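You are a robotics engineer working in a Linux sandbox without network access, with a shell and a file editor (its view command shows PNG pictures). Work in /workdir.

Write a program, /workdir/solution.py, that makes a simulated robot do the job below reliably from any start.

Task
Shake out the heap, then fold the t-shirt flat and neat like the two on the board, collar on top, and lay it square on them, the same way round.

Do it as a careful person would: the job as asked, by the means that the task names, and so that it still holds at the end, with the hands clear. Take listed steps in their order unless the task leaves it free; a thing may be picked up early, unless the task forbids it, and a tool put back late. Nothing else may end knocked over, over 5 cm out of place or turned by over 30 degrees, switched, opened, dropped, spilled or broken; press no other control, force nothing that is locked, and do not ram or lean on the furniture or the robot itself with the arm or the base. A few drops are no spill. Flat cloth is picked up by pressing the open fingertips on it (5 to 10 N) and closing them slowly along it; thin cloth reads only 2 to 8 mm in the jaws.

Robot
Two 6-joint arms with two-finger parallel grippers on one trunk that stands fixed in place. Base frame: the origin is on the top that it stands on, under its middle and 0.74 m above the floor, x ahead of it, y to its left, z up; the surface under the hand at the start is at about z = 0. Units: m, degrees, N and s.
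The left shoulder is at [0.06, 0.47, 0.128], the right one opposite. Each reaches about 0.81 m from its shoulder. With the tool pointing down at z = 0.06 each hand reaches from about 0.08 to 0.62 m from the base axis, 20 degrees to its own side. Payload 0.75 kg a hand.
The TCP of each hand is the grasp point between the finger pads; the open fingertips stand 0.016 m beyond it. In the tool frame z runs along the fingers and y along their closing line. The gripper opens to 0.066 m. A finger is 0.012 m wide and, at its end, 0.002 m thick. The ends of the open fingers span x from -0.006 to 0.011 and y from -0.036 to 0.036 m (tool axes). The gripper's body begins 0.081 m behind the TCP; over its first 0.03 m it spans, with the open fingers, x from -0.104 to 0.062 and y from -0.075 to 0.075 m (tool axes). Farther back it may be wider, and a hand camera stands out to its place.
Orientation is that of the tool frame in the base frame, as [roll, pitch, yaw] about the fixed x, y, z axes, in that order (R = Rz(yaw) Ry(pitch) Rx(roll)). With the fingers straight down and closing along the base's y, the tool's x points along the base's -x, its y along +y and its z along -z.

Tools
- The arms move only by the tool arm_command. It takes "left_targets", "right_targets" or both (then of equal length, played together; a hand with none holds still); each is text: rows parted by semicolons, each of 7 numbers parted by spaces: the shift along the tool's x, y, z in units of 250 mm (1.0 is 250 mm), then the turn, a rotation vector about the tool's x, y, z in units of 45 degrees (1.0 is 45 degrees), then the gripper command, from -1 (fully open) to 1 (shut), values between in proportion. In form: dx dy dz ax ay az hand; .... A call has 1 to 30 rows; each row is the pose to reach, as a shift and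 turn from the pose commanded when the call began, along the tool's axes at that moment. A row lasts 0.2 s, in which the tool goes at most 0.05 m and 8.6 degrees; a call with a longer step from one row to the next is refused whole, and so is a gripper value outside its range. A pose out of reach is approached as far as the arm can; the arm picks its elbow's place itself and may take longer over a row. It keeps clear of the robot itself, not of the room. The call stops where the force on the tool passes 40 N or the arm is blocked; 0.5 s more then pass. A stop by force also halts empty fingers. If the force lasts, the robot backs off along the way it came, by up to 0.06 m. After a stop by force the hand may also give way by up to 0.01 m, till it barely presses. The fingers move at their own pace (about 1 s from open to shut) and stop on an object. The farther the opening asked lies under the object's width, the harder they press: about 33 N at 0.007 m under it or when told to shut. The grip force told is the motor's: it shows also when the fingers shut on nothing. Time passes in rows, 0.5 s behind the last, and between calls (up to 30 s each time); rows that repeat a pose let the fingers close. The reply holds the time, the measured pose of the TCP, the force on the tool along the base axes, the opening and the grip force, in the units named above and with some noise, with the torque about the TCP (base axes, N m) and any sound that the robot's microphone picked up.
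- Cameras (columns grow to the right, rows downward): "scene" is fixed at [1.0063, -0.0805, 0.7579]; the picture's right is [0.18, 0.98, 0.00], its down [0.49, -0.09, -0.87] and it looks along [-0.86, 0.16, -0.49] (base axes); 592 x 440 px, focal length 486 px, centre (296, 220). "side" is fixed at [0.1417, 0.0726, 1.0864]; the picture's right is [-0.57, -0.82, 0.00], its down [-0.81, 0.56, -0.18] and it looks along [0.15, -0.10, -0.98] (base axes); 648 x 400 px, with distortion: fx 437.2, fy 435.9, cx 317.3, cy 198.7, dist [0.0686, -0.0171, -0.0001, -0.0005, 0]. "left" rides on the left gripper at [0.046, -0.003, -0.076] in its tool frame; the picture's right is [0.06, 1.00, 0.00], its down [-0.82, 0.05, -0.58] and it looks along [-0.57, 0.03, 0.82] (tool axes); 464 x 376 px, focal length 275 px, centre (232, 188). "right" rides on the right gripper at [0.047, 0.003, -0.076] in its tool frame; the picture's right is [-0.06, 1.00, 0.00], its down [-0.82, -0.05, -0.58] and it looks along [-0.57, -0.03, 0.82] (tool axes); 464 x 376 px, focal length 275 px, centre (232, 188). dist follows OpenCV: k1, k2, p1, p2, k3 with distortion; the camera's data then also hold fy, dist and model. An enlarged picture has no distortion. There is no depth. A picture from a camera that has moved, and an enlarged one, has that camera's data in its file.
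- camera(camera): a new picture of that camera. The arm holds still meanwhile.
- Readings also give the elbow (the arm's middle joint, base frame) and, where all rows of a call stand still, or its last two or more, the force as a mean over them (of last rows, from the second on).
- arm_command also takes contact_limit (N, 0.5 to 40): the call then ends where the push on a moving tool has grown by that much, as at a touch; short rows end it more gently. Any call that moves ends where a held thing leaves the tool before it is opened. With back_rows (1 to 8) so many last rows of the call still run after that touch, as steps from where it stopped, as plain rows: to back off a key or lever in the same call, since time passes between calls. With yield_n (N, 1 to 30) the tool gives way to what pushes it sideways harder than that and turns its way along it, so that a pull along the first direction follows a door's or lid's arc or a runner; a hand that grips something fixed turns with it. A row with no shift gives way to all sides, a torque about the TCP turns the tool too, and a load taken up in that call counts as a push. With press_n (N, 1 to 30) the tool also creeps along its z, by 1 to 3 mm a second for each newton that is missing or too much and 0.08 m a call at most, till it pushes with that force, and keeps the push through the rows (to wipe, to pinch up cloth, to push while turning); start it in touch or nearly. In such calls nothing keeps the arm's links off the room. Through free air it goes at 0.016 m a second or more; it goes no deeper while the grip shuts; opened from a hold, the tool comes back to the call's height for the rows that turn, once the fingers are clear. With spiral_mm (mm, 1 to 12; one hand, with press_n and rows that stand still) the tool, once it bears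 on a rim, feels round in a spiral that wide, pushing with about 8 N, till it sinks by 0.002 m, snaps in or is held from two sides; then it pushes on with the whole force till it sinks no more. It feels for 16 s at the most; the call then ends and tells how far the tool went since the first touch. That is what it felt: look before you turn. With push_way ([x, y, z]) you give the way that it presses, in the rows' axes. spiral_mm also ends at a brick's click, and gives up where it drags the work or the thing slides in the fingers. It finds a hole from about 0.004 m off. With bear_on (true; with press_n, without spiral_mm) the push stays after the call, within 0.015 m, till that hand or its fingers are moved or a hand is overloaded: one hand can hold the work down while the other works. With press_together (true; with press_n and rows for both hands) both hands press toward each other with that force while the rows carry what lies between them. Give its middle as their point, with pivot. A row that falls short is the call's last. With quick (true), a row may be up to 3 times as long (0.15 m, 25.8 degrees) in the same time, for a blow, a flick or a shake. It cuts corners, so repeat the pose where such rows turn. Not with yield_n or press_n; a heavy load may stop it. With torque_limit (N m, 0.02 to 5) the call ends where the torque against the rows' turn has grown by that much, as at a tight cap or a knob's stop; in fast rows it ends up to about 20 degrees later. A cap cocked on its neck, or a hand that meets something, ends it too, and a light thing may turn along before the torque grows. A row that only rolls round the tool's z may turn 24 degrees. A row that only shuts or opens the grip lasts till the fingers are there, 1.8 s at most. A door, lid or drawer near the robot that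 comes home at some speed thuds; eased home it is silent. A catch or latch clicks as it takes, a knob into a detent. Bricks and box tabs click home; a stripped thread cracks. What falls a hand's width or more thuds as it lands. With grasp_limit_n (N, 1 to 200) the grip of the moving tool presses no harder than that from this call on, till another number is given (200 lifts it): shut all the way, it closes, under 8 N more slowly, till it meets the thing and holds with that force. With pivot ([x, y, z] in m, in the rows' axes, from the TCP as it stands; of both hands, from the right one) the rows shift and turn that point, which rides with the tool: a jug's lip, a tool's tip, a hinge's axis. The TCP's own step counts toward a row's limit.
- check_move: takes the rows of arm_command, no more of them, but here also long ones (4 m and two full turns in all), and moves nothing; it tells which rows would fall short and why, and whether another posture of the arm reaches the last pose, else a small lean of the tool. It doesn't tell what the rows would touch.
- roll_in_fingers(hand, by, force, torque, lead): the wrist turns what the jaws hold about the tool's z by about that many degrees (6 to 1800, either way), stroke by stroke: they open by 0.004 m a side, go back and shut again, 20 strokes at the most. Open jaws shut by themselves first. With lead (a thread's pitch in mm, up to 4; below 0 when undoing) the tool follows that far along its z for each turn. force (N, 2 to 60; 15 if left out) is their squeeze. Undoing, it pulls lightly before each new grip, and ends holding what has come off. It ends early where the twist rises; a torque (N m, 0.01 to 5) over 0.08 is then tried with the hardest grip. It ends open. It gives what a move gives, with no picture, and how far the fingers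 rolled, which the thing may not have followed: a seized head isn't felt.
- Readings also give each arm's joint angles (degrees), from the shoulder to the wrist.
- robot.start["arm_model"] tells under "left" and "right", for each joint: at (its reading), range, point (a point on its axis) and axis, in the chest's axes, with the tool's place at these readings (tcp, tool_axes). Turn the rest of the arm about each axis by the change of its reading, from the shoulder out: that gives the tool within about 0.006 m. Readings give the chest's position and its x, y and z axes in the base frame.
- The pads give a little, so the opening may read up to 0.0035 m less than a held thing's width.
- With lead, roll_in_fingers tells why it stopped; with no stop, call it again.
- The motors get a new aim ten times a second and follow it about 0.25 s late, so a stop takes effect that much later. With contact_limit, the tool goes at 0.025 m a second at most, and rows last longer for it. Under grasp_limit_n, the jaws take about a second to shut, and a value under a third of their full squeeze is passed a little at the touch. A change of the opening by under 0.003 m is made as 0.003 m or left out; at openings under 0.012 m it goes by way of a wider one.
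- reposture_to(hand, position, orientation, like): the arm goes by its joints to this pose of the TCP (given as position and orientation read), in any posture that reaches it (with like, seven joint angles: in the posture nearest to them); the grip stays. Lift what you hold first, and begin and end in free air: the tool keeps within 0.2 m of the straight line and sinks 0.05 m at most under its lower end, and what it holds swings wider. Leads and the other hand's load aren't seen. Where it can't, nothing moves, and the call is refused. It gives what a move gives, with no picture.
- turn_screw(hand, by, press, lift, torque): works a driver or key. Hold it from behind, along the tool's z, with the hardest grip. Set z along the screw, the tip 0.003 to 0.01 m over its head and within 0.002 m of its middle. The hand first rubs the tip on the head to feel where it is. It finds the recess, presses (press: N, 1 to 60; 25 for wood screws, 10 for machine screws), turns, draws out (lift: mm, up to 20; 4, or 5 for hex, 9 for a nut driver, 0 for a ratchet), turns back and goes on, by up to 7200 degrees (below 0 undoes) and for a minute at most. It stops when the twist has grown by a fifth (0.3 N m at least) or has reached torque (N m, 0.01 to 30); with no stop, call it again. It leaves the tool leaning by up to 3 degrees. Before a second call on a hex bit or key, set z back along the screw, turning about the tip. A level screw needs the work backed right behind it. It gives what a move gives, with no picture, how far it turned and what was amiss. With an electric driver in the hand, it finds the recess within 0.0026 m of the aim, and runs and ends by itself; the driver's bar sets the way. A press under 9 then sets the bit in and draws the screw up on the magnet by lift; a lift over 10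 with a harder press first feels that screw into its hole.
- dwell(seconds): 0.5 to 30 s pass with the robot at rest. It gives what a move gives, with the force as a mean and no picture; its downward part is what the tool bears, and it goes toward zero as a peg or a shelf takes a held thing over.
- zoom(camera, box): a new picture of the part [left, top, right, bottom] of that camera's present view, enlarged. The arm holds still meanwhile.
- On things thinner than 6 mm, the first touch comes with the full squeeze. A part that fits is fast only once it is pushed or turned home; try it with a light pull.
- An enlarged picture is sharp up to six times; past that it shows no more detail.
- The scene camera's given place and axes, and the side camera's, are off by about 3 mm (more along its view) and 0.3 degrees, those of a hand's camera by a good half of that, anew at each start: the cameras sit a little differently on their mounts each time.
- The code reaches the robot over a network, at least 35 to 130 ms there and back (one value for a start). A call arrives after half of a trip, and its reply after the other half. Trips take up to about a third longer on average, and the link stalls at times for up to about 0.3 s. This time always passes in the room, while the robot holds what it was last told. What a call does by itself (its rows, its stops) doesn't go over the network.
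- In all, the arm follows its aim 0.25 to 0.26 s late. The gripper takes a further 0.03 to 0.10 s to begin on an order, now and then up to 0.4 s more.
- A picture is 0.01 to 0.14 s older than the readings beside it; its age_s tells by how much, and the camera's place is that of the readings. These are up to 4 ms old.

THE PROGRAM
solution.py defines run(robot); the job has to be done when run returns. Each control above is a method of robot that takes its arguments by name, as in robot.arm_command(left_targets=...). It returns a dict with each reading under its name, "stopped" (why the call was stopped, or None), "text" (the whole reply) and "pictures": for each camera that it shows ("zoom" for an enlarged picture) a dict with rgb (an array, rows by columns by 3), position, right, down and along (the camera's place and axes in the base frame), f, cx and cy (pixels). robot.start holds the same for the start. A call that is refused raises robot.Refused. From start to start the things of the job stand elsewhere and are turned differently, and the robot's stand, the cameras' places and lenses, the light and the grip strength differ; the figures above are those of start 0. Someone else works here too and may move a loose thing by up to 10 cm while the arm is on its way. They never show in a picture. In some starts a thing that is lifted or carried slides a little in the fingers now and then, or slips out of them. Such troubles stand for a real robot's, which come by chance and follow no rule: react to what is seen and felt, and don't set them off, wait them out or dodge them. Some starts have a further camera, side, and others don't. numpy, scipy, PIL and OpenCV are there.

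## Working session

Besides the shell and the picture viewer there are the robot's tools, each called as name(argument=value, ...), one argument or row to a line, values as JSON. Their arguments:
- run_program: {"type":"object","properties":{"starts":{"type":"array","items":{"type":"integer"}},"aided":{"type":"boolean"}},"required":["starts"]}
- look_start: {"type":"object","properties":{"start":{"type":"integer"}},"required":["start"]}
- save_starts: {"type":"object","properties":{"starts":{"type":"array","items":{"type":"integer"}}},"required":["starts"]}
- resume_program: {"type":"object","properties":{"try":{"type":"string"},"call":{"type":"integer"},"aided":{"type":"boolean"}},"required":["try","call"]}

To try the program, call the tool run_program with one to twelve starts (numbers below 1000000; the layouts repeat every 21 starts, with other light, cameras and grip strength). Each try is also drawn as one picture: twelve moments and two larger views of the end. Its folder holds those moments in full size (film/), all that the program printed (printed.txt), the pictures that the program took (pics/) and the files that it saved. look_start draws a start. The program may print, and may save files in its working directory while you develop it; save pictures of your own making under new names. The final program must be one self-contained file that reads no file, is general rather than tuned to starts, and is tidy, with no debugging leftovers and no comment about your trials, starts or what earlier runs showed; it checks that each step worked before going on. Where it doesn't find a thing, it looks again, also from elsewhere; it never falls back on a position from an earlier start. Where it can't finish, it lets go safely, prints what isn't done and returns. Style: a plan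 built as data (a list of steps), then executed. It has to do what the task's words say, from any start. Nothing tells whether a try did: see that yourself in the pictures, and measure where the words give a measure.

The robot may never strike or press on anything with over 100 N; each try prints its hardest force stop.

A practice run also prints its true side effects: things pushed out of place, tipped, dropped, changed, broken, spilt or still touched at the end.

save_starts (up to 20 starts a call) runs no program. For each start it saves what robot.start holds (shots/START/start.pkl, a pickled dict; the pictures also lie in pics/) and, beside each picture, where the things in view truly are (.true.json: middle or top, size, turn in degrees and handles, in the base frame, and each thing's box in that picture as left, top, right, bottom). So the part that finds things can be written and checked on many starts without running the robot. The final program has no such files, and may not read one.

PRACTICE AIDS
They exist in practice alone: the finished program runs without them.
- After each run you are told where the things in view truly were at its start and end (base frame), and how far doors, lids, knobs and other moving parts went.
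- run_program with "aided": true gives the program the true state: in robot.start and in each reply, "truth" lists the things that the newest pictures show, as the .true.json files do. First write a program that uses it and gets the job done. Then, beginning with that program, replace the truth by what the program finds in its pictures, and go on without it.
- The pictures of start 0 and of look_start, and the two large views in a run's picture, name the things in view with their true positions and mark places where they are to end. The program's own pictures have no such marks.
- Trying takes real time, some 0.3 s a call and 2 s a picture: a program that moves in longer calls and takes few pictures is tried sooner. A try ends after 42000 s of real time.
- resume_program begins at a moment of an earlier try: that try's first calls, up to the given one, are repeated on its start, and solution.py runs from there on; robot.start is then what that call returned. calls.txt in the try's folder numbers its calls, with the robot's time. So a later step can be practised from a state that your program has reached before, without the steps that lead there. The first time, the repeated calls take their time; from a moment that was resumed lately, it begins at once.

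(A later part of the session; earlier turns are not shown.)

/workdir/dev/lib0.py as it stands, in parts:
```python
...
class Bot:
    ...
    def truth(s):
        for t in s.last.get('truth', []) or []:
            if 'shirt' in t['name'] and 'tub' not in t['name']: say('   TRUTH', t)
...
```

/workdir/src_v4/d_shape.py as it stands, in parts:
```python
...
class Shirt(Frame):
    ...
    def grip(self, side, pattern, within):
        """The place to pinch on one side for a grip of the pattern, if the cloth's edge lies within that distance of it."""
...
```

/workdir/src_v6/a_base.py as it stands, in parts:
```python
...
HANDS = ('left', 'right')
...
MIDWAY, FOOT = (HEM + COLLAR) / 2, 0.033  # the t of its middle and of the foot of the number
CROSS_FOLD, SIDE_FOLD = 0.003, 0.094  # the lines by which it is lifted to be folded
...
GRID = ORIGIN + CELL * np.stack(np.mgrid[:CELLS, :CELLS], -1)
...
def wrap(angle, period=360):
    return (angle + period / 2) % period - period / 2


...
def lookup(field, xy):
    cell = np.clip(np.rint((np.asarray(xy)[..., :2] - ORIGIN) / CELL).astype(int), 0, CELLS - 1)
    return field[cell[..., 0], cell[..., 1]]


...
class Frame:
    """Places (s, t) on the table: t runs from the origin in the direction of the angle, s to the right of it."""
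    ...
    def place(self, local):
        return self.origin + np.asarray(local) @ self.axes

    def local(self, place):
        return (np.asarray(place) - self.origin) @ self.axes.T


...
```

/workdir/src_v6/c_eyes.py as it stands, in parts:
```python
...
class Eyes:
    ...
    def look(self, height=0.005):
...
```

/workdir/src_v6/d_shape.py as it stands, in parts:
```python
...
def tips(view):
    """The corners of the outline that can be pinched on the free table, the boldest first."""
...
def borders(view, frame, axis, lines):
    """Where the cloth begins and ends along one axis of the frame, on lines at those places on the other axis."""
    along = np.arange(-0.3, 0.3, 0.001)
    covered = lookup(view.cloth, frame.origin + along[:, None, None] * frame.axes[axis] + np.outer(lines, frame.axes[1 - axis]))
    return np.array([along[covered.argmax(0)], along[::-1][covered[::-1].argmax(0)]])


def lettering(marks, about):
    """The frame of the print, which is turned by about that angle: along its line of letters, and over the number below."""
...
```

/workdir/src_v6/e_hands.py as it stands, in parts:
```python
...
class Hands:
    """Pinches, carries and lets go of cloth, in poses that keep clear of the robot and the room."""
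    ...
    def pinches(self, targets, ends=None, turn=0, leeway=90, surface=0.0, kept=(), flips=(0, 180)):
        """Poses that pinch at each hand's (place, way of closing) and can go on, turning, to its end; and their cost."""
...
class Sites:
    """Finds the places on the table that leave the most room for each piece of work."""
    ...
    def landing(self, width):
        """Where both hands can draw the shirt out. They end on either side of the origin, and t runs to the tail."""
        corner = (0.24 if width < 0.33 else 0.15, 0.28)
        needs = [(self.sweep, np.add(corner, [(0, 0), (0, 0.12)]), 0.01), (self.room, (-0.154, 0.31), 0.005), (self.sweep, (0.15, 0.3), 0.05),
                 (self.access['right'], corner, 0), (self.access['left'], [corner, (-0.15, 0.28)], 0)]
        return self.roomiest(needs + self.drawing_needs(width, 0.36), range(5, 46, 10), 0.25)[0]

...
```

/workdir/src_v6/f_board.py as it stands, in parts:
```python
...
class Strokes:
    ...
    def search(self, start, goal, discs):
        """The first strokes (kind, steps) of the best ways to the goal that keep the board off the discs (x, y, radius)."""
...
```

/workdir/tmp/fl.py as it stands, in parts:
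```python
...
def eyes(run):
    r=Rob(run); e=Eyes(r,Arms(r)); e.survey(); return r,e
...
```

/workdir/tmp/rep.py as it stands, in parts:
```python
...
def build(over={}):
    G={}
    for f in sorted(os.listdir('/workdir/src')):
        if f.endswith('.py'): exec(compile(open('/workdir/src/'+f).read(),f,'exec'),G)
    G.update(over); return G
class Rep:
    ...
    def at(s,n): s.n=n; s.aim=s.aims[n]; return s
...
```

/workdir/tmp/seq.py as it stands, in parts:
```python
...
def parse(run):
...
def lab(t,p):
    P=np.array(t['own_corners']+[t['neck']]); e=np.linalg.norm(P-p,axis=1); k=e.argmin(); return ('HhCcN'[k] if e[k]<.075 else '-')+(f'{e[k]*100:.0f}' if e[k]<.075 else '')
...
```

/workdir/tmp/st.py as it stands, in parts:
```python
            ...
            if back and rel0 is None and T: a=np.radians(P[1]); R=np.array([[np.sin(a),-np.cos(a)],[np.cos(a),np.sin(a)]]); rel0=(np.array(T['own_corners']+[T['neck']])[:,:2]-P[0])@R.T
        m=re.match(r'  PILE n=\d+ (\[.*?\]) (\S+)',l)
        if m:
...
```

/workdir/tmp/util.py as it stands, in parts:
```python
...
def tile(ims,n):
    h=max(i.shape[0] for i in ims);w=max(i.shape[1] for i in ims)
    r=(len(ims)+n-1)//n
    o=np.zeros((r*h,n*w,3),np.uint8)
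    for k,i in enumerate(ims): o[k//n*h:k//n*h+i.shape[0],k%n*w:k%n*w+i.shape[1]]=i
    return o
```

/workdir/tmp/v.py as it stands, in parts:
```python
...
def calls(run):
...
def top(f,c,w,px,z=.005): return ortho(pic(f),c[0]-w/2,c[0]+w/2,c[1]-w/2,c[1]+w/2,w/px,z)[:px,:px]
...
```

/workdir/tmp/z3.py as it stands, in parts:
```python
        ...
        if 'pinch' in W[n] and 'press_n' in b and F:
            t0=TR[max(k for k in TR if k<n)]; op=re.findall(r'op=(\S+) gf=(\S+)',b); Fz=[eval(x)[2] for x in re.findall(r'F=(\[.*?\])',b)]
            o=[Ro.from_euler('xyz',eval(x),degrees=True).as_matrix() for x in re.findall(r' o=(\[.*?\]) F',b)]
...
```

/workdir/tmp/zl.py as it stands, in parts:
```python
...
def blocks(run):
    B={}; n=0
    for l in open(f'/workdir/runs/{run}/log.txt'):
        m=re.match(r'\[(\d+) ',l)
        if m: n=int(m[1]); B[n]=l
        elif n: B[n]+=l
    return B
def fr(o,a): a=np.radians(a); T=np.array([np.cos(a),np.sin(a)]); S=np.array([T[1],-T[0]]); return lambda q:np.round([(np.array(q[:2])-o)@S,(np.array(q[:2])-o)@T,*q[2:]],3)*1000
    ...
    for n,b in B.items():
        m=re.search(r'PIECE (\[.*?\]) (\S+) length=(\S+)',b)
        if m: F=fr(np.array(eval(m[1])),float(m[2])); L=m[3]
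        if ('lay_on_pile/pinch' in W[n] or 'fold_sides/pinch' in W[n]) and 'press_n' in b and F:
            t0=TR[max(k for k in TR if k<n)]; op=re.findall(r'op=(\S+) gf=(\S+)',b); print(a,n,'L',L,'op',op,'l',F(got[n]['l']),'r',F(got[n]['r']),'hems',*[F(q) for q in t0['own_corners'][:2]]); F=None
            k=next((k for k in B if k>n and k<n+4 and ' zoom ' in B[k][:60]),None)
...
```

View /workdir/tmp/o.png

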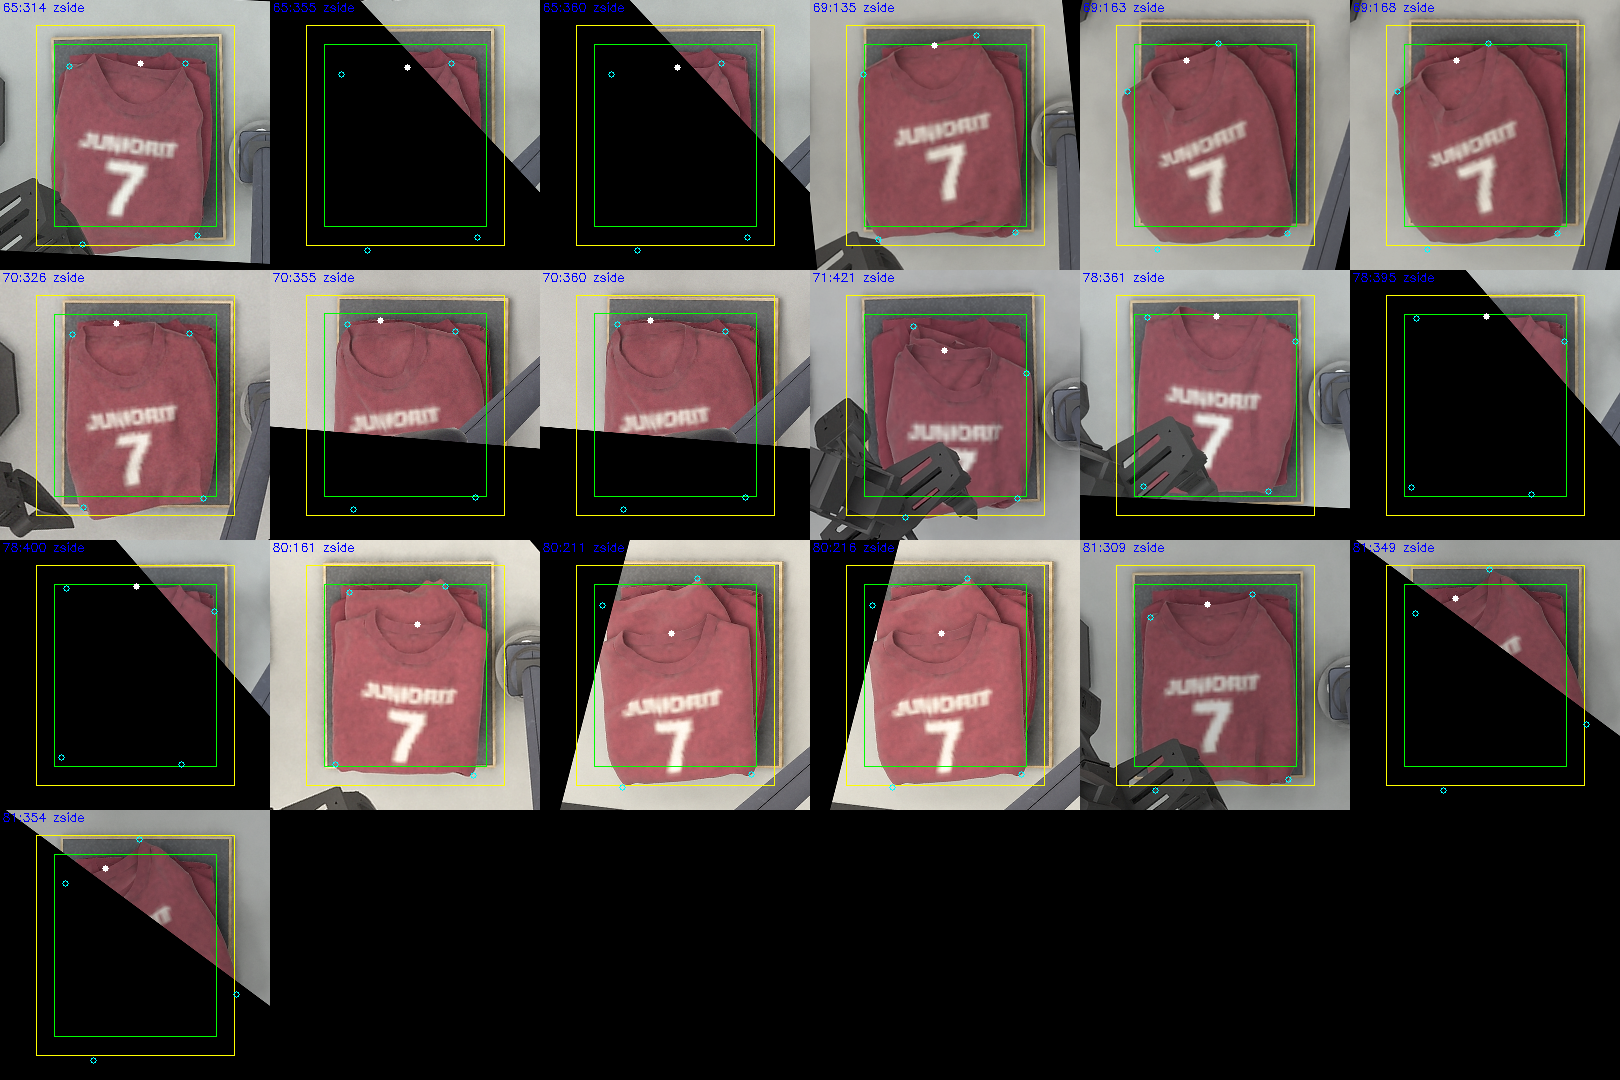

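```bash
cd /workdir/tmp; cat > pb.py <<'E'
"""put-back strokes: neck and hidden corners in the fitted pile frame after each stroke"""
from zl import *
f=lambda q:','.join(str(int(x)) for x in q[:2])
for a in sys.argv[1:]:
    run=a.replace('/','_start'); TR,got,ev,W,T=parse(run); B=blocks(run); j=[n for n in B if 'JUDGE' in B[n]][-1]; st=''; Fs=[]; print(a)
    n0=max(n for n in B if n<j and 'PILE n' in B[n]); prev=None
    for n in [n0]+[n for n in B if n>j]:
        b=B[n]
        if 'press_n' in b: Fs=eval(re.search(r'F=(\[.*?\])',b)[1]); z=got[n]['l'][2]
        m=re.search(r'PILE n=\d+ (\[.*?\]) (\S+)',b)
        if m:
            F=fr(np.array(eval(m[1])),float(m[2])); t=TR[max(k for k in TR if k<=max(n,j))]
            print('  ',st,'|',Fs and f'z{z*1000:.0f} F{np.hypot(*Fs[:2]):.0f}/{Fs[2]:.0f}',m[1],m[2],'neck',f(F(t['neck'])),'c',*[f(F(q)) for q in t['own_corners']])
        for m in re.finditer(r'STROKE (.*)',b): st=m[1]
E
python pb.py 019/65 019/69 019/70 019/78 019/80 019/81 | sed 's/0\.\([0-9]\)/.\1/g'
```

```text
019/65
    | [] [.016, .183] -1.3 neck 10,103 c 60,30 6,36 -36,-39 7,4
   (-.07,.08) 165x13 -> [-.14, .162] 25.6 | z52 F7/8 [-.151, .175] 19.8 neck 10,103 c 61,29 7,34 -36,-40 7,3
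   (-.07,.08) 120x8 -> [-.221, .222] 4.0 | z50 F7/10 [-.218, .219] 3.9 neck -2,100 c 50,26 -4,29 -46,-45 -3,-2
   (-.07,-.08) 225x8 -> [-.228, .136] 51.2 | z49 F10/7 [-.229, .152] 45.7 neck 8,93 c 59,23 5,28 -32,-52 4,-1
019/69
    | [] [.01, .165] -1.0 neck -12,124 c -41,70 -37,5 -50,-14 19,0
   (.07,.08) 105x2 -> [-.002, .189] 2.0 | z52 F8/8 [-.005, .19] 1.2 neck -9,135 c -37,81 -33,16 -46,-4 23,11
   (-.07,.08) 165x10 -> [-.126, .175] 21.9 | z53 F7/8 [-.12, .19] 12.0 neck -19,123 c -41,59 -31,8 -43,-11 24,8
   (-.07,.00) 165x8 -> [-.222, .186] 27.3 | z52 F9/9 [-.207, .185] 16.9 neck -33,112 c -45,56 -33,1 -43,-19 24,6
019/70
    | [] [.017, .187] -5.7 neck -23,108 c 48,67 9,55 -29,4 37,-55
   (-.07,.00) 180x13 -> [-.147, .167] 2.0 | z55 F9/10 [-.16, .152] 9.3 neck -25,113 c 45,70 5,58 -33,9 30,-52
   (-.00,.08) 120x7 -> [-.231, .206] 23.0 | z53 F5/9 [-.224, .197] 15.1 neck -36,119 c 37,73 -1,58 -36,10 30,-50
   (-.07,.08) 135x7 -> [-.293, .22] 32.9 | z53 F8/9 [-.291, .213] 23.0 neck -46,102 c 30,60 -7,44 -40,-6 28,-62
019/78
    | [] [.003, .175] -2.9 neck 3,114 c 40,92 47,85 -35,18 28,6
   (-.07,.00) 165x13 -> [-.162, .198] 21.9 | z61 F9/10 [-.153, .181] 12.0 neck -12,117 c 27,97 32,90 -46,20 18,11
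   (-.07,.08) 150x9 -> [-.252, .18] 33.5 | z60 F9/11 [-.255, .182] 23.0 neck -8,117 c 30,96 36,90 -42,19 23,10
   (.07,-.08) 300x6 -> [-.203, .147] 38.1 | z63 F9/9 [-.18, .138] 34.3 neck -12,115 c 25,95 31,89 -46,16 19,8
   (-.07,-.08) 195x5 -> [-.224, .096] 44.6 | z66 F14/9 [-.232, .101] 4.1 neck -15,114 c 23,93 29,88 -48,16 16,7
019/80
    | [] [.007, .171] -3.6 neck 17,65 c -34,94 29,81 -9,-39 54,-17
   (-.07,.00) 165x13 -> [-.158, .196] 21.2 | z58 F8/10 [-.138, .181] 11.4 neck -10,64 c -36,107 15,93 -17,-36 48,-5
   (-.07,.00) 165x9 -> [-.254, .176] 28.6 | z60 F10/10 [-.25, .161] 19.3 neck -11,65 c -38,107 13,94 -16,-36 49,-1
   (-.07,.08) 135x11 -> [-.362, .179] 47.3 | z59 F9/11 [-.374, .165] 35.1 neck -17,70 c -45,110 7,99 -17,-33 46,3
   (.07,.08) 45x5 -> [-.369, .217] 47.9 | z57 F7/9 [-.365, .217] 42.3 neck -17,69 c -46,107 3,99 -17,-36 45,1
   (-.07,.08) 165x4 -> [-.401, .185] 5.6 | z59 F12/9 [-.409, .176] 46.5 neck -18,60 c -47,96 1,89 -18,-45 44,-8
   (.07,.00) 315x4 -> [-.353, .176] 52.1 | z61 F10/9 [-.361, .183] 49.6 neck -16,60 c -45,97 4,90 -16,-43 43,-9
019/81
    | [] [.028, .187] -3.8 neck -11,96 c 38,35 14,40 -17,-27 41,-41
   (-.07,.08) 165x12 -> [-.117, .177] 21.1 | z58 F8/11 [-.125, .179] 8.2 neck -24,96 c 32,48 7,49 -23,-12 35,-26
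   (-.07,.08) 150x11 -> [-.246, .18] 34.5 | z57 F9/10 [-.27, .184] 2.7 neck -26,101 c 33,51 7,51 -20,-12 38,-24
   (.07,.08) 30x7 -> [-.221, .244] 37.4 | z57 F6/8 [-.228, .221] 3.9 neck -37,105 c 33,34 5,51 -21,-16 32,-46
   (-.07,.08) 150x4 -> [-.271, .21] 4.4 | z57 F10/11 [-.283, .2] 37.9 neck -35,112 c 35,40 6,57 -19,-10 33,-40
   (.07,.00) 15x3 -> [-.262, .233] 43.6 | z62 F9/9 [-.249, .232] 42.0 neck -35,104 c 32,34 4,50 -21,-16 30,-47
```

```bash
cd /workdir/tmp; cat > er.py <<'E'
from zl import *
f=lambda q:','.join(str(int(x)) for x in q)
for a in sys.argv[1:]:
    run=a.replace('/','_start'); TR,got,ev,W,T=parse(run); B=blocks(run); P=None
    for n,b in B.items():
        m=re.search(r'PIECE (\[.*?\]) (\S+) length=(\S+)',b)
        if m: F=fr(np.array(eval(m[1])),float(m[2])); L=m[3]; pn=None
        m=re.search(r'PILE n=\d+ (\[.*?\]) (\S+)',b)
        if m: P=(np.array(eval(m[1])),float(m[2]))
        if 'pinch' in W[n] and 'press_n' in b: pn=n
        if 'fold_sides/carry' in W[n] or 'lay_on_pile/carry' in W[n]: ln=n
        if 'NOW' in b and pn and 'folded' in b and 'own_corners' in b:
            Ts=[eval(l[6:]) for l in b.splitlines() if l.startswith('  NOW')]; fo=sorted([t for t in Ts if 'folded' in t['name']],key=lambda t:-t['centre'][2])[0]; sh=[t for t in Ts if 'own_corners' in t][0]
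            bo=[t for t in Ts if 'board' in t['name']]
            Q=fr(np.array(fo['centre'][:2]),fo['yaw']+90); c=np.array([Q(q[:2]) for q in sh['corners']]); lo=c[c[:,1]<0]; lo=lo[np.argsort(lo[:,0])]; pn0=pn; pn=None
            if abs(Q(sh['own_corners'][1][:2])[1])>0 and sh['own_corners'][1][2]<.04 or sh['own_corners'][0][2]<.04: continue
            print(a,'L',L,'fit',f(Q(P[0])),round(P[1]-fo['yaw']-90,1),'board',bo and f(Q(bo[0]['centre'][:2])),'| pinch',f(F(got[pn0]['l'][:2])),f(F(got[pn0]['r'][:2])),'| lay',f(Q(got[ln]['l'])),f(Q(got[ln]['r'])),'| fold pred',int(Q(got[ln]['l'])[1]-F(got[pn0]['l'])[1]),'is',*[f(q) for q in lo],'neck',f(Q(sh['neck'][:2])))
E
python er.py $(for s in 65 69 70 71 78 80 81; do echo 019/$s; done) 018/40 018/55 018/52 018/41; cat st.py | head -20
```

```text
019/65 L 0.251 fit -5,-7 -1.3 board 0,0 | pinch 95,26 92,148 | lay 72,-114,70 78,15,74 | fold pred -140 is -70,-146 83,-133 neck 7,96
019/69 L 0.246 fit -1,-3 1.0 board -2,-1 | pinch 96,28 88,153 | lay 84,-102,71 80,32,71 | fold pred -130 is -89,-138 94,-130 neck -15,121
019/70 L 0.249 fit -4,1 -0.7 board -2,0 | pinch 94,30 87,151 | lay 78,-102,72 79,28,72 | fold pred -132 is -69,-137 91,-124 neck -26,109
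019/71 L 0.266 fit 2,-2 -0.7 board 2,5 | pinch 96,30 91,154 | lay 86,-115,71 85,13,73 | fold pred -145 is -53,-150 96,-124 neck -2,73
019/78 L 0.248 fit -4,4 -0.9 board -6,-2 | pinch 99,21 92,150 | lay 76,-98,72 78,35,72 | fold pred -119 is -96,-108 71,-115 neck 1,118
019/80 L 0.266 fit -1,3 -0.6 board 0,0 | pinch 95,25 88,150 | lay 81,-109,70 82,20,72 | fold pred -134 is -94,-119 90,-133 neck 16,68
019/81 L 0.244 fit -2,-2 -1.8 board -2,-2 | pinch 94,29 89,151 | lay 78,-102,72 82,23,81 | fold pred -131 is -80,-154 97,-139 neck -10,95
018/40 L 0.260 fit -6,13 -0.3 board -1,1 | pinch 95,26 88,154 | lay 77,-97,70 76,36,72 | fold pred -123 is -84,-117 91,-121 neck -2,125
018/55 L 0.236 fit -2,-1 1.3 board -1,1 | pinch 96,25 91,168 | lay 83,-94,73 79,55,72 | fold pred -119 is -102,-100 78,-119 neck -24,122
018/52 L 0.236 fit -1,-4 -2.2 board -1,-3 | pinch 97,28 86,171 | lay 79,-105,71 84,47,71 | fold pred -133 is -86,-120 75,-125 neck -5,105
import glob,re,json,sys,numpy as np
for f in sorted(sum((glob.glob(f'/workdir/runs/{r}_start*/log.txt') for r in sys.argv[1:]),[])):
    P=None; S=None; back=False; o=[]; T=None; rel0=None; fe=[]
    for l in open(f):
        if l.startswith('=='): back='put the board' in l
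        if 'TRUTH' in l: T=json.loads(l.split('TRUTH')[1])
        m=re.match(r'  STROKE (\S+) (\d+)x(\d+) -> (\[.*?\]) (\S+)',l)
        if m:
            S=(np.array(eval(m[4])),float(m[5]),m[3])
            if back and rel0 is None and T: a=np.radians(P[1]); R=np.array([[np.sin(a),-np.cos(a)],[np.cos(a),np.sin(a)]]); rel0=(np.array(T['own_corners']+[T['neck']])[:,:2]-P[0])@R.T
        m=re.match(r'  PILE n=\d+ (\[.*?\]) (\S+)',l)
        if m:
            Q=(np.array(eval(m[1])),float(m[2]))
            if S:
                d=S[0]-P[0]; s=f"{np.linalg.norm(d)*1000:.0f}>{(Q[0]-P[0])@d/np.linalg.norm(d)*1000:.0f}"
                if back and T:
                    a=np.radians(Q[1]); R=np.array([[np.sin(a),-np.cos(a)],[np.cos(a),np.sin(a)]]); rel=(np.array(T['own_corners']+[T['neck']])[:,:2]-Q[0])@R.T; s+=f"({np.linalg.norm((rel-rel0).mean(0))*1000:.0f})"
                (o if back else fe).append(s); S=None
            P=Q
    if o: print(f.split('/')[3][1:].replace('_start','/'),'fetch',*fe,'| back',*o)
```

```bash
cd /workdir/tmp; cat > rho.py <<'E'
import glob,re,sys,numpy as np
D={0:[],1:[]}
for f in sorted(sum((glob.glob(f'/workdir/runs/{r}_start*/log.txt') for r in sys.argv[1:]),[])):
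    P=S=None; back=0; ph=''
    for l in open(f):
        if l.startswith('=='): back=int('put the board' in l)
        m=re.match(r'  STROKE (\S+) (\d+)x(\d+) -> (\[.*?\]) (\S+)',l)
        if m: S=(eval(m[1]),int(m[2]),int(m[3]),np.array(eval(m[4])),float(m[5]))
        m=re.match(r'  PILE n=\d+ (\[.*?\]) (\S+)',l)
        if m:
            Q=(np.array(eval(m[1])),float(m[2]))
            if S:
                (s,t),w,k,o,a=S; c=t-1j*s; cr=(c.conjugate()*np.exp(1j*np.radians(w))).imag
                h=lambda o,a:complex(*o)+np.exp(1j*np.radians(a))*c
                d=h(o,a)-h(*P); e=(h(*Q)-h(o,a))/(d/abs(d))
                D[back].append((cr,abs(c),k*.015,np.radians(Q[1]-P[1]),np.radians(a-P[1]),e.real,e.imag)); S=None
            P=Q
for b in D:
    cr,c,L,turn,pred,ea,ec=np.array(D[b]).T
    print('back' if b else 'fetch',len(L),'ratio',(turn@pred/(pred@pred)).round(2),*[f'{r}:{np.degrees(np.sqrt(np.mean((turn-cr*L/(r*r+c*c))**2))):.1f}' for r in (.14,.155,.17,.185,.2,.22,.24)],'hitch err along',(ea.mean()*1000).round(),(ea.std()*1000).round(),'across',(ec.mean()*1000).round(),(ec.std()*1000).round())
E
python rho.py 019; python rho.py 018;  python st.py 019 | cut -c1-200
```

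```text
fetch 104 ratio 0.74 0.14:7.5 0.155:5.2 0.17:3.5 0.185:2.6 0.2:2.5 0.22:3.3 0.24:4.3 hitch err along 1.0 10.0 across 0.0 8.0
back 35 ratio 0.58 0.14:12.1 0.155:9.2 0.17:6.9 0.185:5.2 0.2:4.0 0.22:3.3 0.24:3.5 hitch err along -8.0 14.0 across 3.0 9.0
fetch 43 ratio 0.71 0.14:6.8 0.155:4.8 0.17:3.2 0.185:2.2 0.2:1.8 0.22:2.4 0.24:3.2 hitch err along -13.0 11.0 across 0.0 10.0
back 21 ratio 0.49 0.14:11.6 0.155:9.0 0.17:6.9 0.185:5.3 0.2:4.0 0.22:2.7 0.24:2.2 hitch err along -20.0 13.0 across 3.0 11.0
19/65 fetch 97>109 102>117 110>120 36>46 53>57 | back 157>167(2) 84>80(12) 84>68(9)
19/67 fetch 184>190 133>127 33>38 49>52 | back 162>137(16) 165>187(23) 73>74(30) 48>36(21)
19/69 fetch 116>129 121>124 32>49 | back 27>29(11) 122>114(2) 102>87(6)
19/70 fetch 175>173 66>62 73>60 32>36 34>41 90>89 133>121 114>106 148>147 121>111 71>67 | back 165>180(5) 89>78(11) 73>69(17)
19/71 fetch 157>166 61>60 42>46 52>65 44>47 22>22 133>138 132>135 21>37 60>71 142>147 66>65 97>94 21>29 64>71 | back 160>168(15) 110>124(23) 73>85(23)
19/77 fetch 103>113 110>119 36>42 51>52 | back 156>185(23) 104>119(20) 64>75(35) 35>50(31)
19/78 fetch 133>152 53>64 145>157 31>30 24>35 15>19 145>139 88>91 83>108 42>66 77>79 22>11 85>112 32>33 110>119 34>39 | back 167>155(13) 99>102(9) 63>87(13) 61>63(15)
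19/80 fetch 151>155 133>128 85>89 36>43 | back 167>145(14) 116>113(15) 113>123(21) 52>53(21) 48>60(19) 56>48(17)
19/81 fetch 164>171 109>115 42>52 44>55 133>146 124>139 122>135 21>31 146>165 36>49 53>65 | back 145>153(13) 121>145(14) 77>55(12) 44>58(14) 39>45(12)
```

```bash
cd /workdir/tmp; cat seq.py | sed -n 1,40p; for s in 65 67 69 70 71 72 74 75 77 78 80 81; do echo -n "$s: "; grep -h "LAY n\|== fold the shirt\|== shake\|MIDDLE" ../runs/019_start$s/log.txt | sed 's/.*LAY n=[0-9]* t=[0-9]* \(.\).*/\1/; s/== fold.*/X/; s/== shake.*/ \//; s/.*wrinkled/(w)/; s/.*lie flat/(f)/; s/.*face up//; s/.*take hold.*/(n)/' | tr -d '\n'; echo; done
```

```text
"""seq.py RUN lanes[:lo:hi] : the view after each lay/trail, with kind and the true grips"""
from v import *
def parse(run):
    n=0; TR={}; got={}; ev=[]; cur={}; W={}; T={}
    for l in open(f'/workdir/runs/{run}/log.txt'):
        m=re.match(r'\[(\d+) t=([\d.]+) .*?\] (\S+) (\S*)',l)
        if m: n=int(m[1]); got[n]=cur=dict(cur); W[n]=m[4]; T[n]=float(m[2])
        if 'TRUTH' in l: TR[n]=json.loads(l.split('TRUTH')[1])
        m=re.match(r'\s+([lr]) aim=(\[.*?\]) (\[.*?\]) got=(\[.*?\])',l)
        if m: cur[m[1]]=np.array(eval(m[4]))
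        m=re.match(r'  LAY n=(\d+) t=\d+ (\w+) (.*)',l)
        if m: ev.append((n,m[2]+('-' if m[3].strip().endswith('-1)') else '')))
        if 'arm_command' in l and 'trail/carry' in l: ev.append((n,'trail'))
    return TR,got,ev,W,T
def lab(t,p):
    P=np.array(t['own_corners']+[t['neck']]); e=np.linalg.norm(P-p,axis=1); k=e.argmin(); return ('HhCcN'[k] if e[k]<.075 else '-')+(f'{e[k]*100:.0f}' if e[k]<.075 else '')
if __name__=='__main__':
    px=int(os.environ.get('PX',175)); N=int(os.environ.get('N',9)); ims=[]; c=(.19,.09); w=.74
    for a in sys.argv[2:]:
        s,*r=a.split(':'); lo,hi=map(int,r) if r else (0,999); run=f'{sys.argv[1]}_start{s}'; TR,got,ev,W,T=parse(run); C=calls(run)
        for n,kind in ev:
            k=next((i for i,x in enumerate(C) if x[0]>n and x[1]=='side' and 'has_moved' not in x[2]),None)
            if k is None or not lo<=C[k][0]<=hi: continue
            m=C[k][0]; im=top(C[k][4],c,w,px); im=np.where(im.sum(2,keepdims=True)>0,im,top(C[k+1][4],c,w,px)) if k+1<len(C) else im
            im=(255*(im/255.)**.8).astype('u1').copy(); to=lambda q:(int((c[1]+w/2-q[1])/w*px),int((c[0]+w/2-q[0])/w*px)); t=TR.get(m+1) or TR[max(x for x in TR if x<=m)]
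            for q,col in zip(t['own_corners']+[t['neck']],[(0,255,255),(0,120,255),(255,255,0),(255,150,0),(255,255,255)]): cv2.circle(im,to(q),2,col,-1)
            cv2.putText(im,f"{s}:{m} {kind} {lab(t,got[m]['l'])} {lab(t,got[m]['r'])}",(2,11),0,.4,(0,255,0),1); ims.append(im)
        while len(ims)%N and not os.environ.get('PACK'): ims.append(np.zeros((1,1,3),'u1'))
    cv2.imwrite('o.png',tile(ims,N)[...,::-1]); print(len(ims))
65:  /bh(f)(w)rl(w)llhbhbbbh(f)l(w)l(w) /bhX
67:  /bbhl(f)l(f)lX
69:  /bhl(f)lX
70:  /bhlX /bbbbhlX
71:  /bbhX /bhbbhl(w)lllbbbhX
72:  /bbbbbb /bbbhX / /bbbhX
74:  /bbhX /bbbbhlbbhX /bbhX
75:  /bbbbbb /bbbbbhbbh(w)bbbbbbb /bbbb
77:  /bbhX
78:  /bbhX /bhbbbhlX
80:  /bbh(f)(f)rlX
81:  /bbbhX / /bhlX
```

```bash
cd /workdir/tmp; PACK=1 PX=165 N=10 python seq.py 019 75 72:0:125
```

```text
44
```

View /workdir/tmp/o.png

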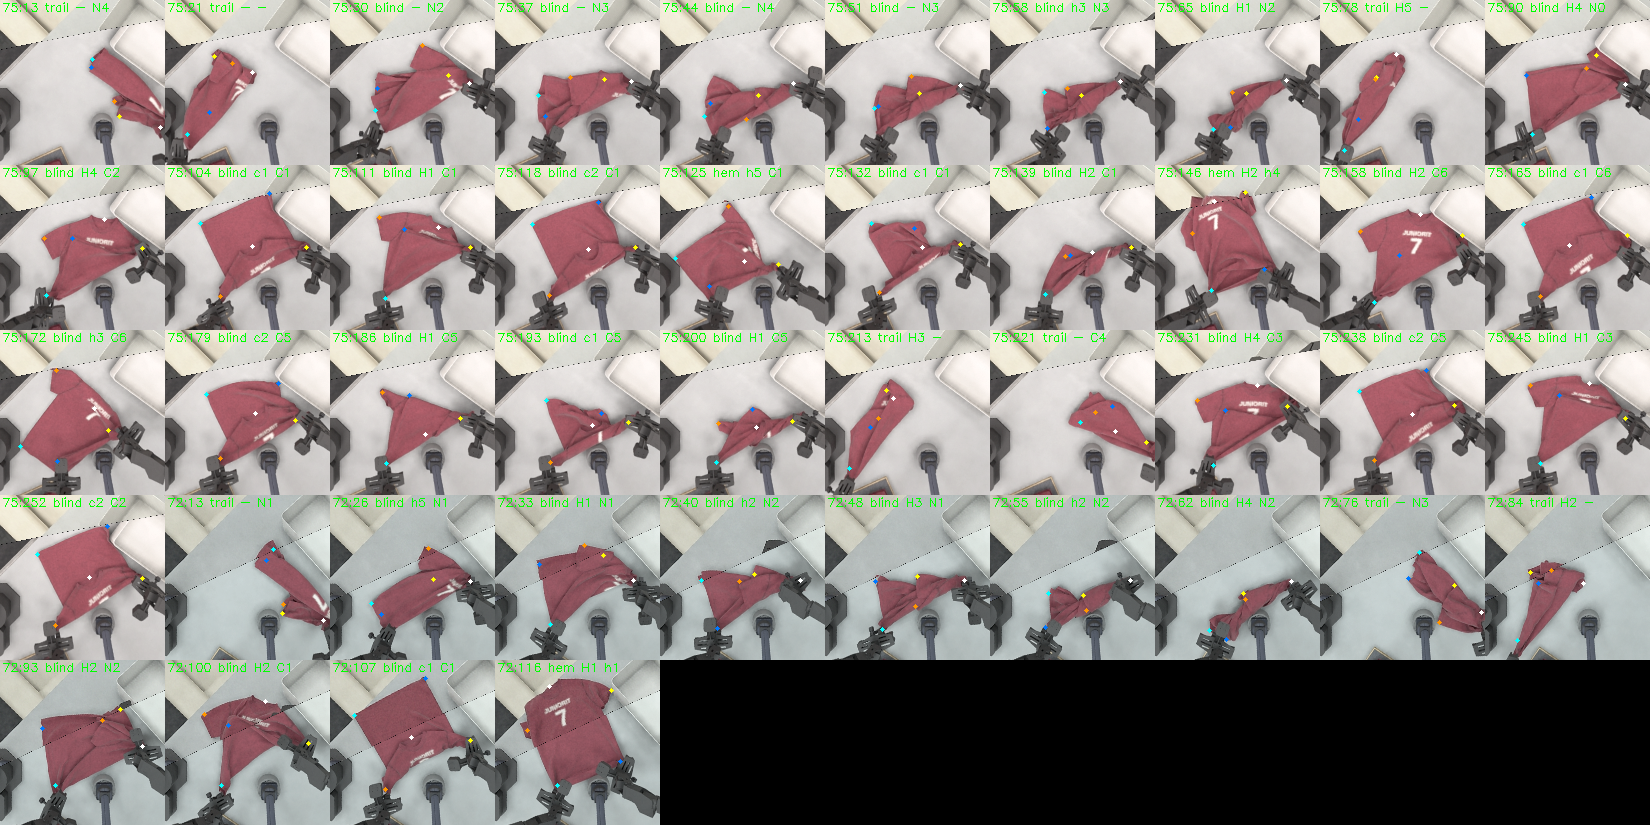

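```bash
cd /workdir/tmp; cat > q.py <<'E'
from rep import *
G=build(); globals().update({k:G[k] for k in G if k[0]!='_' and k not in ('np','cv2','project')})
run='019_start75'; R=Rep(G,run); H=Hands(R,R.eyes); S=Sites(R.eyes)
for w in (.39,.43): f,=[S.landing(w)]; print(w,f.origin,f.angle)
ims=[]
for n in (104,118,165,238,252):
    R.at(n); v=R.eyes.look(); T=tips(v); o=[]
    for t in T[:4]:
        g={}
        for h in HANDS:
            try: g[h[0]]=round(H.pinches({h:(t.grip,t.inward)})[1],1)
            except Trouble: g[h[0]]=None
        o.append(f"{t.grip.round(2)} sk{t.skew:.2f} leg{t.leg:.2f} room{lookup(R.eyes.room,t.grip):.3f} {g}")
    print(n,R.truth.get(n,R.truth.get(n+1))['own_corners'][1]); print('   '+'\n   '.join(o))
    im=np.dstack([v.cloth*200,(R.eyes.room>0)*120,(R.eyes.sweep<0)*200]).astype('u1')[::-1,::-1][20:300,100:400].copy(); ims.append(im)
cv2.imwrite('o.png',np.hstack(ims)[...,::-1])
E
python q.py; grep -A3 "^\[10[5-6] " ../runs/019_start75/log.txt | grep CHOICE | cut -c1-300
```

```text
0.39 [0.0875 0.0225] 35
0.43 [0.0725 0.0175] 31
104 [0.432, -0.01, 0.021]
   [-0.03  0.2 ] sk0.12 leg0.04 room0.052 {'l': np.float64(2.0), 'r': np.float64(3.2)}
   [ 0.19 -0.17] sk0.44 leg0.05 room0.024 {'l': np.float64(2.8), 'r': np.float64(2.5)}
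   [0.29 0.28] sk0.01 leg0.27 room0.062 {'l': np.float64(0.0), 'r': None}
   [0.41 0.  ] sk0.11 leg0.10 room0.014 {'l': None, 'r': None}
118 [0.394, -0.006, 0.036]
   [ 0.19 -0.16] sk0.60 leg0.08 room0.030 {'l': np.float64(3.6), 'r': np.float64(3.0)}
   [-0.02  0.22] sk0.29 leg0.04 room0.063 {'l': np.float64(1.6), 'r': np.float64(4.2)}
   [0.29 0.28] sk0.00 leg0.20 room0.069 {'l': np.float64(0.0), 'r': None}
   [0.38 0.01] sk0.14 leg0.20 room0.015 {'l': np.float64(3.1), 'r': None}
165 [0.413, -0.016, 0.008]
   [-0.03  0.22] sk0.31 leg0.05 room0.061 {'l': np.float64(1.6), 'r': np.float64(4.2)}
   [0.38 0.  ] sk0.03 leg0.09 room0.014 {'l': np.float64(3.0), 'r': None}
   [0.29 0.27] sk0.03 leg0.25 room0.072 {'l': np.float64(0.0), 'r': None}
   [ 0.21 -0.16] sk0.09 leg0.07 room0.016 {'l': np.float64(3.6), 'r': np.float64(3.6)}
238 [0.378, -0.016, 0.01]
   [-0.03  0.22] sk0.50 leg0.05 room0.058 {'l': np.float64(1.5), 'r': np.float64(4.7)}
   [0.28 0.26] sk0.02 leg0.25 room0.083 {'l': np.float64(0.0), 'r': None}
   [ 0.2  -0.17] sk0.04 leg0.06 room0.022 {'l': np.float64(2.7), 'r': np.float64(2.6)}
   [ 0.36 -0.  ] sk0.49 leg0.11 room0.017 {'l': np.float64(3.4), 'r': None}
252 [0.419, -0.021, 0.027]
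   [-0.03  0.22] sk0.29 leg0.04 room0.060 {'l': np.float64(1.6), 'r': np.float64(4.2)}
   [ 0.19 -0.16] sk0.30 leg0.11 room0.027 {'l': np.float64(2.9), 'r': np.float64(2.5)}
   [0.29 0.27] sk0.01 leg0.28 room0.065 {'l': np.float64(0.0), 'r': None}
   [0.38 0.01] sk0.14 leg0.08 room0.014 {'l': np.float64(3.2), 'r': None}
```

View /workdir/tmp/o.png

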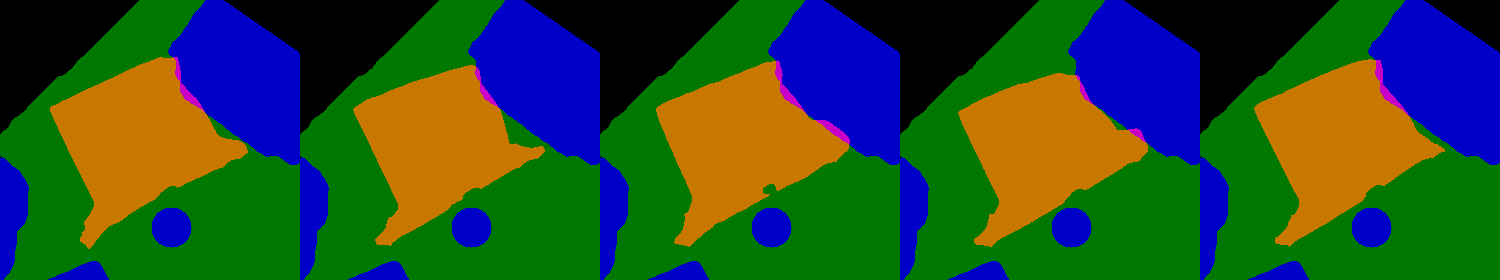

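```bash
cd /workdir/tmp; cat > kp.py <<'E'
from zl import *
for s in sys.argv[2:]:
    run=f'{sys.argv[1]}_start{s}'; TR,got,ev,W,T=parse(run); B=blocks(run); o=[]
    for n,kind in ev:
        p=[k for k in B if k<=n and 'press_n' in B[k][:160] and 'pinch' in W[k]]
        if not p: continue
        who=''.join(h[0] for h in('left','right') if h+'_targets' in B[p[-1]][:160]); m=next((k for k in TR if k>n and 'carry' in W[k]),n) if kind!='trail' else n
        if m not in TR: continue
        L=lambda h:lab(TR[m],got[m][h])[0] if h in got[m] else '?'
        o.append(f"/{who}" if kind=='trail' else f"{kind[0] if kind!='blind' else ''}{who.upper()[:2] if len(who)<2 else '2'}:{L('l')}{L('r')}")
    print(s,*o)
E
python kp.py 019 65 67 69 70 71 72 74 75 77 78 80 81
```

```text
65 /r /l R:HN hR:Hh r2:hC l2:H- l2:Hc l2:Hc h2:HN R:HN hR:Hh R:HC L:cC R:ch hL:Hh l2:H- l2:Hc /l /r L:cC h2:Hh
67 /r /l R:hc L:Cc h2:hH l2:Hc l2:H- l2:Hc
69 /r /l R:Cc h2:hH l2:Hc l2:Hc
70 /r /l R:Cc h2:hH l2:H- /l /r L:CH R:Cc R:hc L:Cc h2:hH l2:Hc
71 /r /l R:HC L:cC h2:Hh /l /r L:-N hR:-- L:C- R:Cc h2:hH l2:H- l2:H- l2:H- l2:H- 2:HC L:cC L:cC h2:Hh
72 /r L:hN L:HN L:hN L:HN L:hN L:HN /r /l R:HN R:HC L:cC h2:Hh /l /r L:HN R:HC L:cC h2:Hh
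74 /r /l R:hC L:cC h2:Hh /l /r L:CH R:Cc R:CH R:Cc hL:Hc l2:c- 2:HC L:cC h2:Hh /l /r L:HC L:cC h2:Hh
75 /r /l R:-N L:-N L:-N L:-N L:hN L:HN /l R:HN R:HC L:cC L:HC L:cC hL:hC L:cC L:HC hR:Hh 2:HC L:cC L:hC L:cC L:HC L:cC L:HC /l /r L:HC L:cC L:HC L:cC
77 /r /l R:HC L:cC h2:Hh
78 /r /l R:HC L:cC h2:Hh /l /r L:-N hR:-- R:-- R:H- L:Cc h2:hH l2:H-
80 /r /l R:hN L:cN h2:Hh r2:hC l2:Hc
81 /r /l R:hC L:H- L:cC h2:Hh /l /r L:-H hL:hH l2:H-
```

```bash
cd /workdir/tmp; PACK=1 PX=165 N=10 python seq.py 019 65:0:185 71:170:340 67
```

```text
40
```

View /workdir/tmp/o.png

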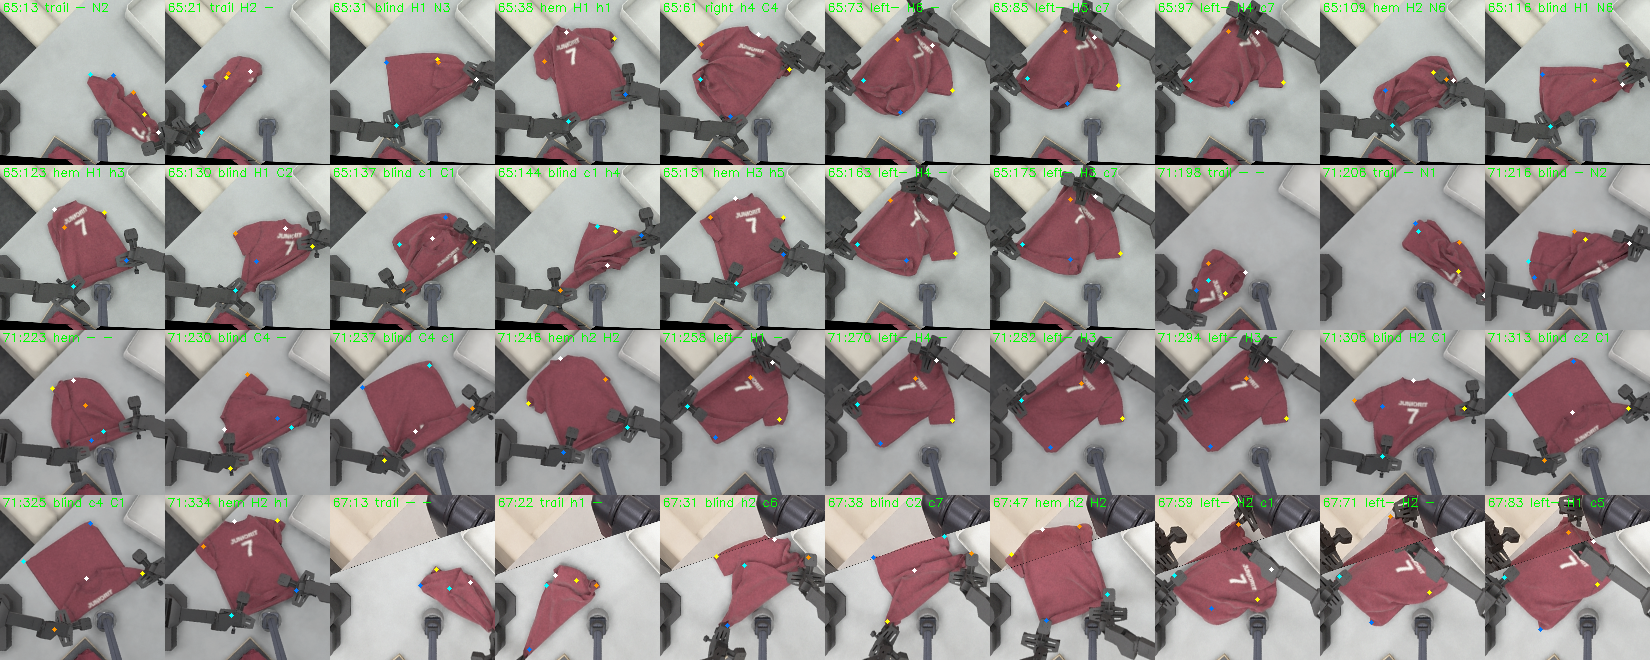

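```bash
cd /workdir/tmp; cat > md.py <<'E'
"""every by_middle evaluation on an open face-up shirt: numbers and picture"""
from rep import *
from zl import blocks,parse
G=build(); globals().update({k:G[k] for k in G if k[0]!='_' and k not in ('np','cv2','project')})
ims=[]; px=int(os.environ.get('PX',200))
for a in sys.argv[2:]:
    run=f'{sys.argv[1]}_start{a}'; TR,got,ev,W,T=parse(run); B=blocks(run); R=Rep(G,run); C={c[0]:c for c in calls(run)}; ns=sorted(B)
    for n in ns:
        b=B[n]
        why=re.search(r'MIDDLE (.*)',b); ok='== fold the shirt' in b
        if not(ok or why and 'face up' not in why[1]): continue
        m=[x for x in re.finditer(r'SHIRT n=\d+ o=(\[.*?\]) a=(\S+) .*open=True',b)]
        if not m: continue
        sh=Frame(eval(m[0][1]),float(m[0][2])); R.at(n-1); v=R.eyes.look(); marks=GRID[v.marks]
        name=lettering(marks,sh.angle); foot=np.percentile(name.local(marks)[:,1],2); fold=Frame(name.place((0,foot-FOOT+CROSS_FOLD)),name.angle)
        hem,tp=borders(v,fold,1,(-.08,.08))+CROSS_FOLD; far,near=np.median(borders(v,fold,0,-np.arange(.01,.07,.01)),1)
        kind=[k for e,k in ev if e<n][-1]; t=TR[max(k for k in TR if k<=n)]; F=lambda q:','.join(str(int(x*1000)) for x in np.ravel(q))
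        L=next((re.search(r'length=(\S+)',B[j])[1] for j in ns if j>n and 'PIECE' in B[j]),'') if ok else ''
        if ok:
            j=next((j for j in ns if j>n and 'PIECE' in B[j]),None)
            if j: mm=re.search(r'PIECE (\[.*?\]) (\S+)',B[j]); Pf=Frame(eval(mm[1]),float(mm[2])); tt=TR[max(k for k in TR if k<=j)]; L+=' neck '+F(Pf.local(tt['neck'][:2]))+' hems '+F(Pf.local([q[:2] for q in tt['own_corners'][:2]])[:,1])
        print(f'{a}:{n}',kind[:4],'OK' if ok else why[1][-4:],f'da{wrap(name.angle-sh.angle):.0f} foot{foot*1000:.0f} hem',F(hem),'top',F(tp),'w',F([far,near]),'neck',F(fold.local(t['neck'][:2])[1]),L)
        c=fold.origin; im=top(C[n-1][4],c,.62,px); im=np.where(im.sum(2,keepdims=True)>0,im,top(C[n][4],c,.62,px)).copy(); cv2.putText(im,f"{a}:{n} {kind} {'OK' if ok else 'no'}",(2,11),0,.4,(0,255,0),1); ims.append(im)
cv2.imwrite('o.png',tile(ims,int(os.environ.get('N',9)))[...,::-1])
E
PX=185 python md.py 019 65 67 69 70 71 72 74 75 77 78 80 81
```

```text
65:42 hem flat da6 foot-88 hem -221,-225 top 186,166 w -121,171 neck 168 
65:53 hem kled da12 foot-76 hem -223,-230 top 178,160 w -131,165 neck 160 
65:77 left kled da9 foot-72 hem -261,-230 top 144,145 w -143,157 neck 126 
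65:155 hem flat da0 foot-87 hem -201,-172 top 186,137 w -180,130 neck 188 
65:167 left kled da-1 foot-65 hem -250,-194 top 177,179 w -138,161 neck 168 
65:179 left kled da2 foot-68 hem -262,-210 top 178,181 w -112,160 neck 170 
65:221 hem OK da4 foot-89 hem -205,-204 top 214,203 w -179,155 neck 210 0.251 neck 1,231 hems 215,240
67:63 left flat da-4 foot-87 hem -221,-149 top 216,214 w -162,148 neck 219 
67:75 left flat da2 foot-87 hem -223,-190 top 278,226 w -162,141 neck 226 
67:87 left OK da-0 foot-87 hem -221,-207 top 214,222 w -162,164 neck 216 0.245 neck 5,239 hems 204,227
69:55 left flat da-2 foot-87 hem -188,-148 top 198,192 w -176,122 neck 172 
69:67 left OK da-4 foot-86 hem -219,-204 top 225,209 w -172,155 neck 225 0.245 neck 0,246 hems 218,127
70:55 left OK da4 foot-89 hem -195,-185 top 230,221 w -155,157 neck 234 0.236 neck -9,227 hems 147,244
70:257 left OK da4 foot-86 hem -210,-181 top 224,218 w -183,158 neck 230 0.250 neck -3,247 hems 200,218
71:51 hem OK da10 foot-86 hem -226,-225 top 208,184 w -183,140 neck 193 0.258 neck -7,199 hems 199,247
71:262 left kled da23 foot-74 hem -172,-152 top 198,227 w -163,130 neck 228 
71:338 hem OK da4 foot-85 hem -232,-220 top 209,184 w -178,145 neck 191 0.266 neck -14,216 hems 213,240
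72:120 hem OK da7 foot-88 hem -227,-237 top 198,214 w -166,175 neck 207 0.256 neck 4,219 hems 211,236
72:329 hem OK da0 foot-94 hem -202,-198 top 222,217 w -165,171 neck 211 0.251 neck 13,217 hems 208,215
74:51 hem OK da4 foot-88 hem -215,-211 top 213,207 w -177,160 neck 202 0.255 neck 4,214 hems 224,257
74:284 hem OK da5 foot-90 hem -217,-219 top 210,197 w -185,150 neck 197 0.260 neck 7,209 hems 209,265
74:458 hem OK da7 foot-88 hem -218,-226 top 198,165 w -185,151 neck 192 0.247 neck 8,207 hems 215,244
75:150 hem kled da40 foot-76 hem -215,-95 top 167,113 w -215,154 neck 108 
77:50 hem OK da8 foot-90 hem -222,-247 top 170,222 w -183,165 neck 201 0.258 neck 8,224 hems 198,249
78:50 hem OK da1 foot-89 hem -217,-224 top 192,211 w -178,166 neck 207 0.256 neck -6,203 hems 215,230
78:268 left OK da2 foot-89 hem -208,-213 top 229,218 w -182,155 neck 224 0.248 neck -8,240 hems 198,232
80:51 hem flat da9 foot-83 hem -250,-244 top 171,165 w -128,149 neck 143 
80:62 hem flat da6 foot-80 hem -261,-251 top 165,170 w -120,157 neck 151 
80:86 left OK da2 foot-83 hem -261,-261 top 196,197 w -156,150 neck 188 0.266 neck 0,197 hems 216,236
81:58 hem OK da11 foot-87 hem -188,-209 top 201,201 w -171,143 neck 202 0.246 neck 13,223 hems 170,254
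81:226 left OK da-2 foot-87 hem -212,-211 top 231,215 w -181,145 neck 231 0.243 neck 8,240 hems 194,206
```

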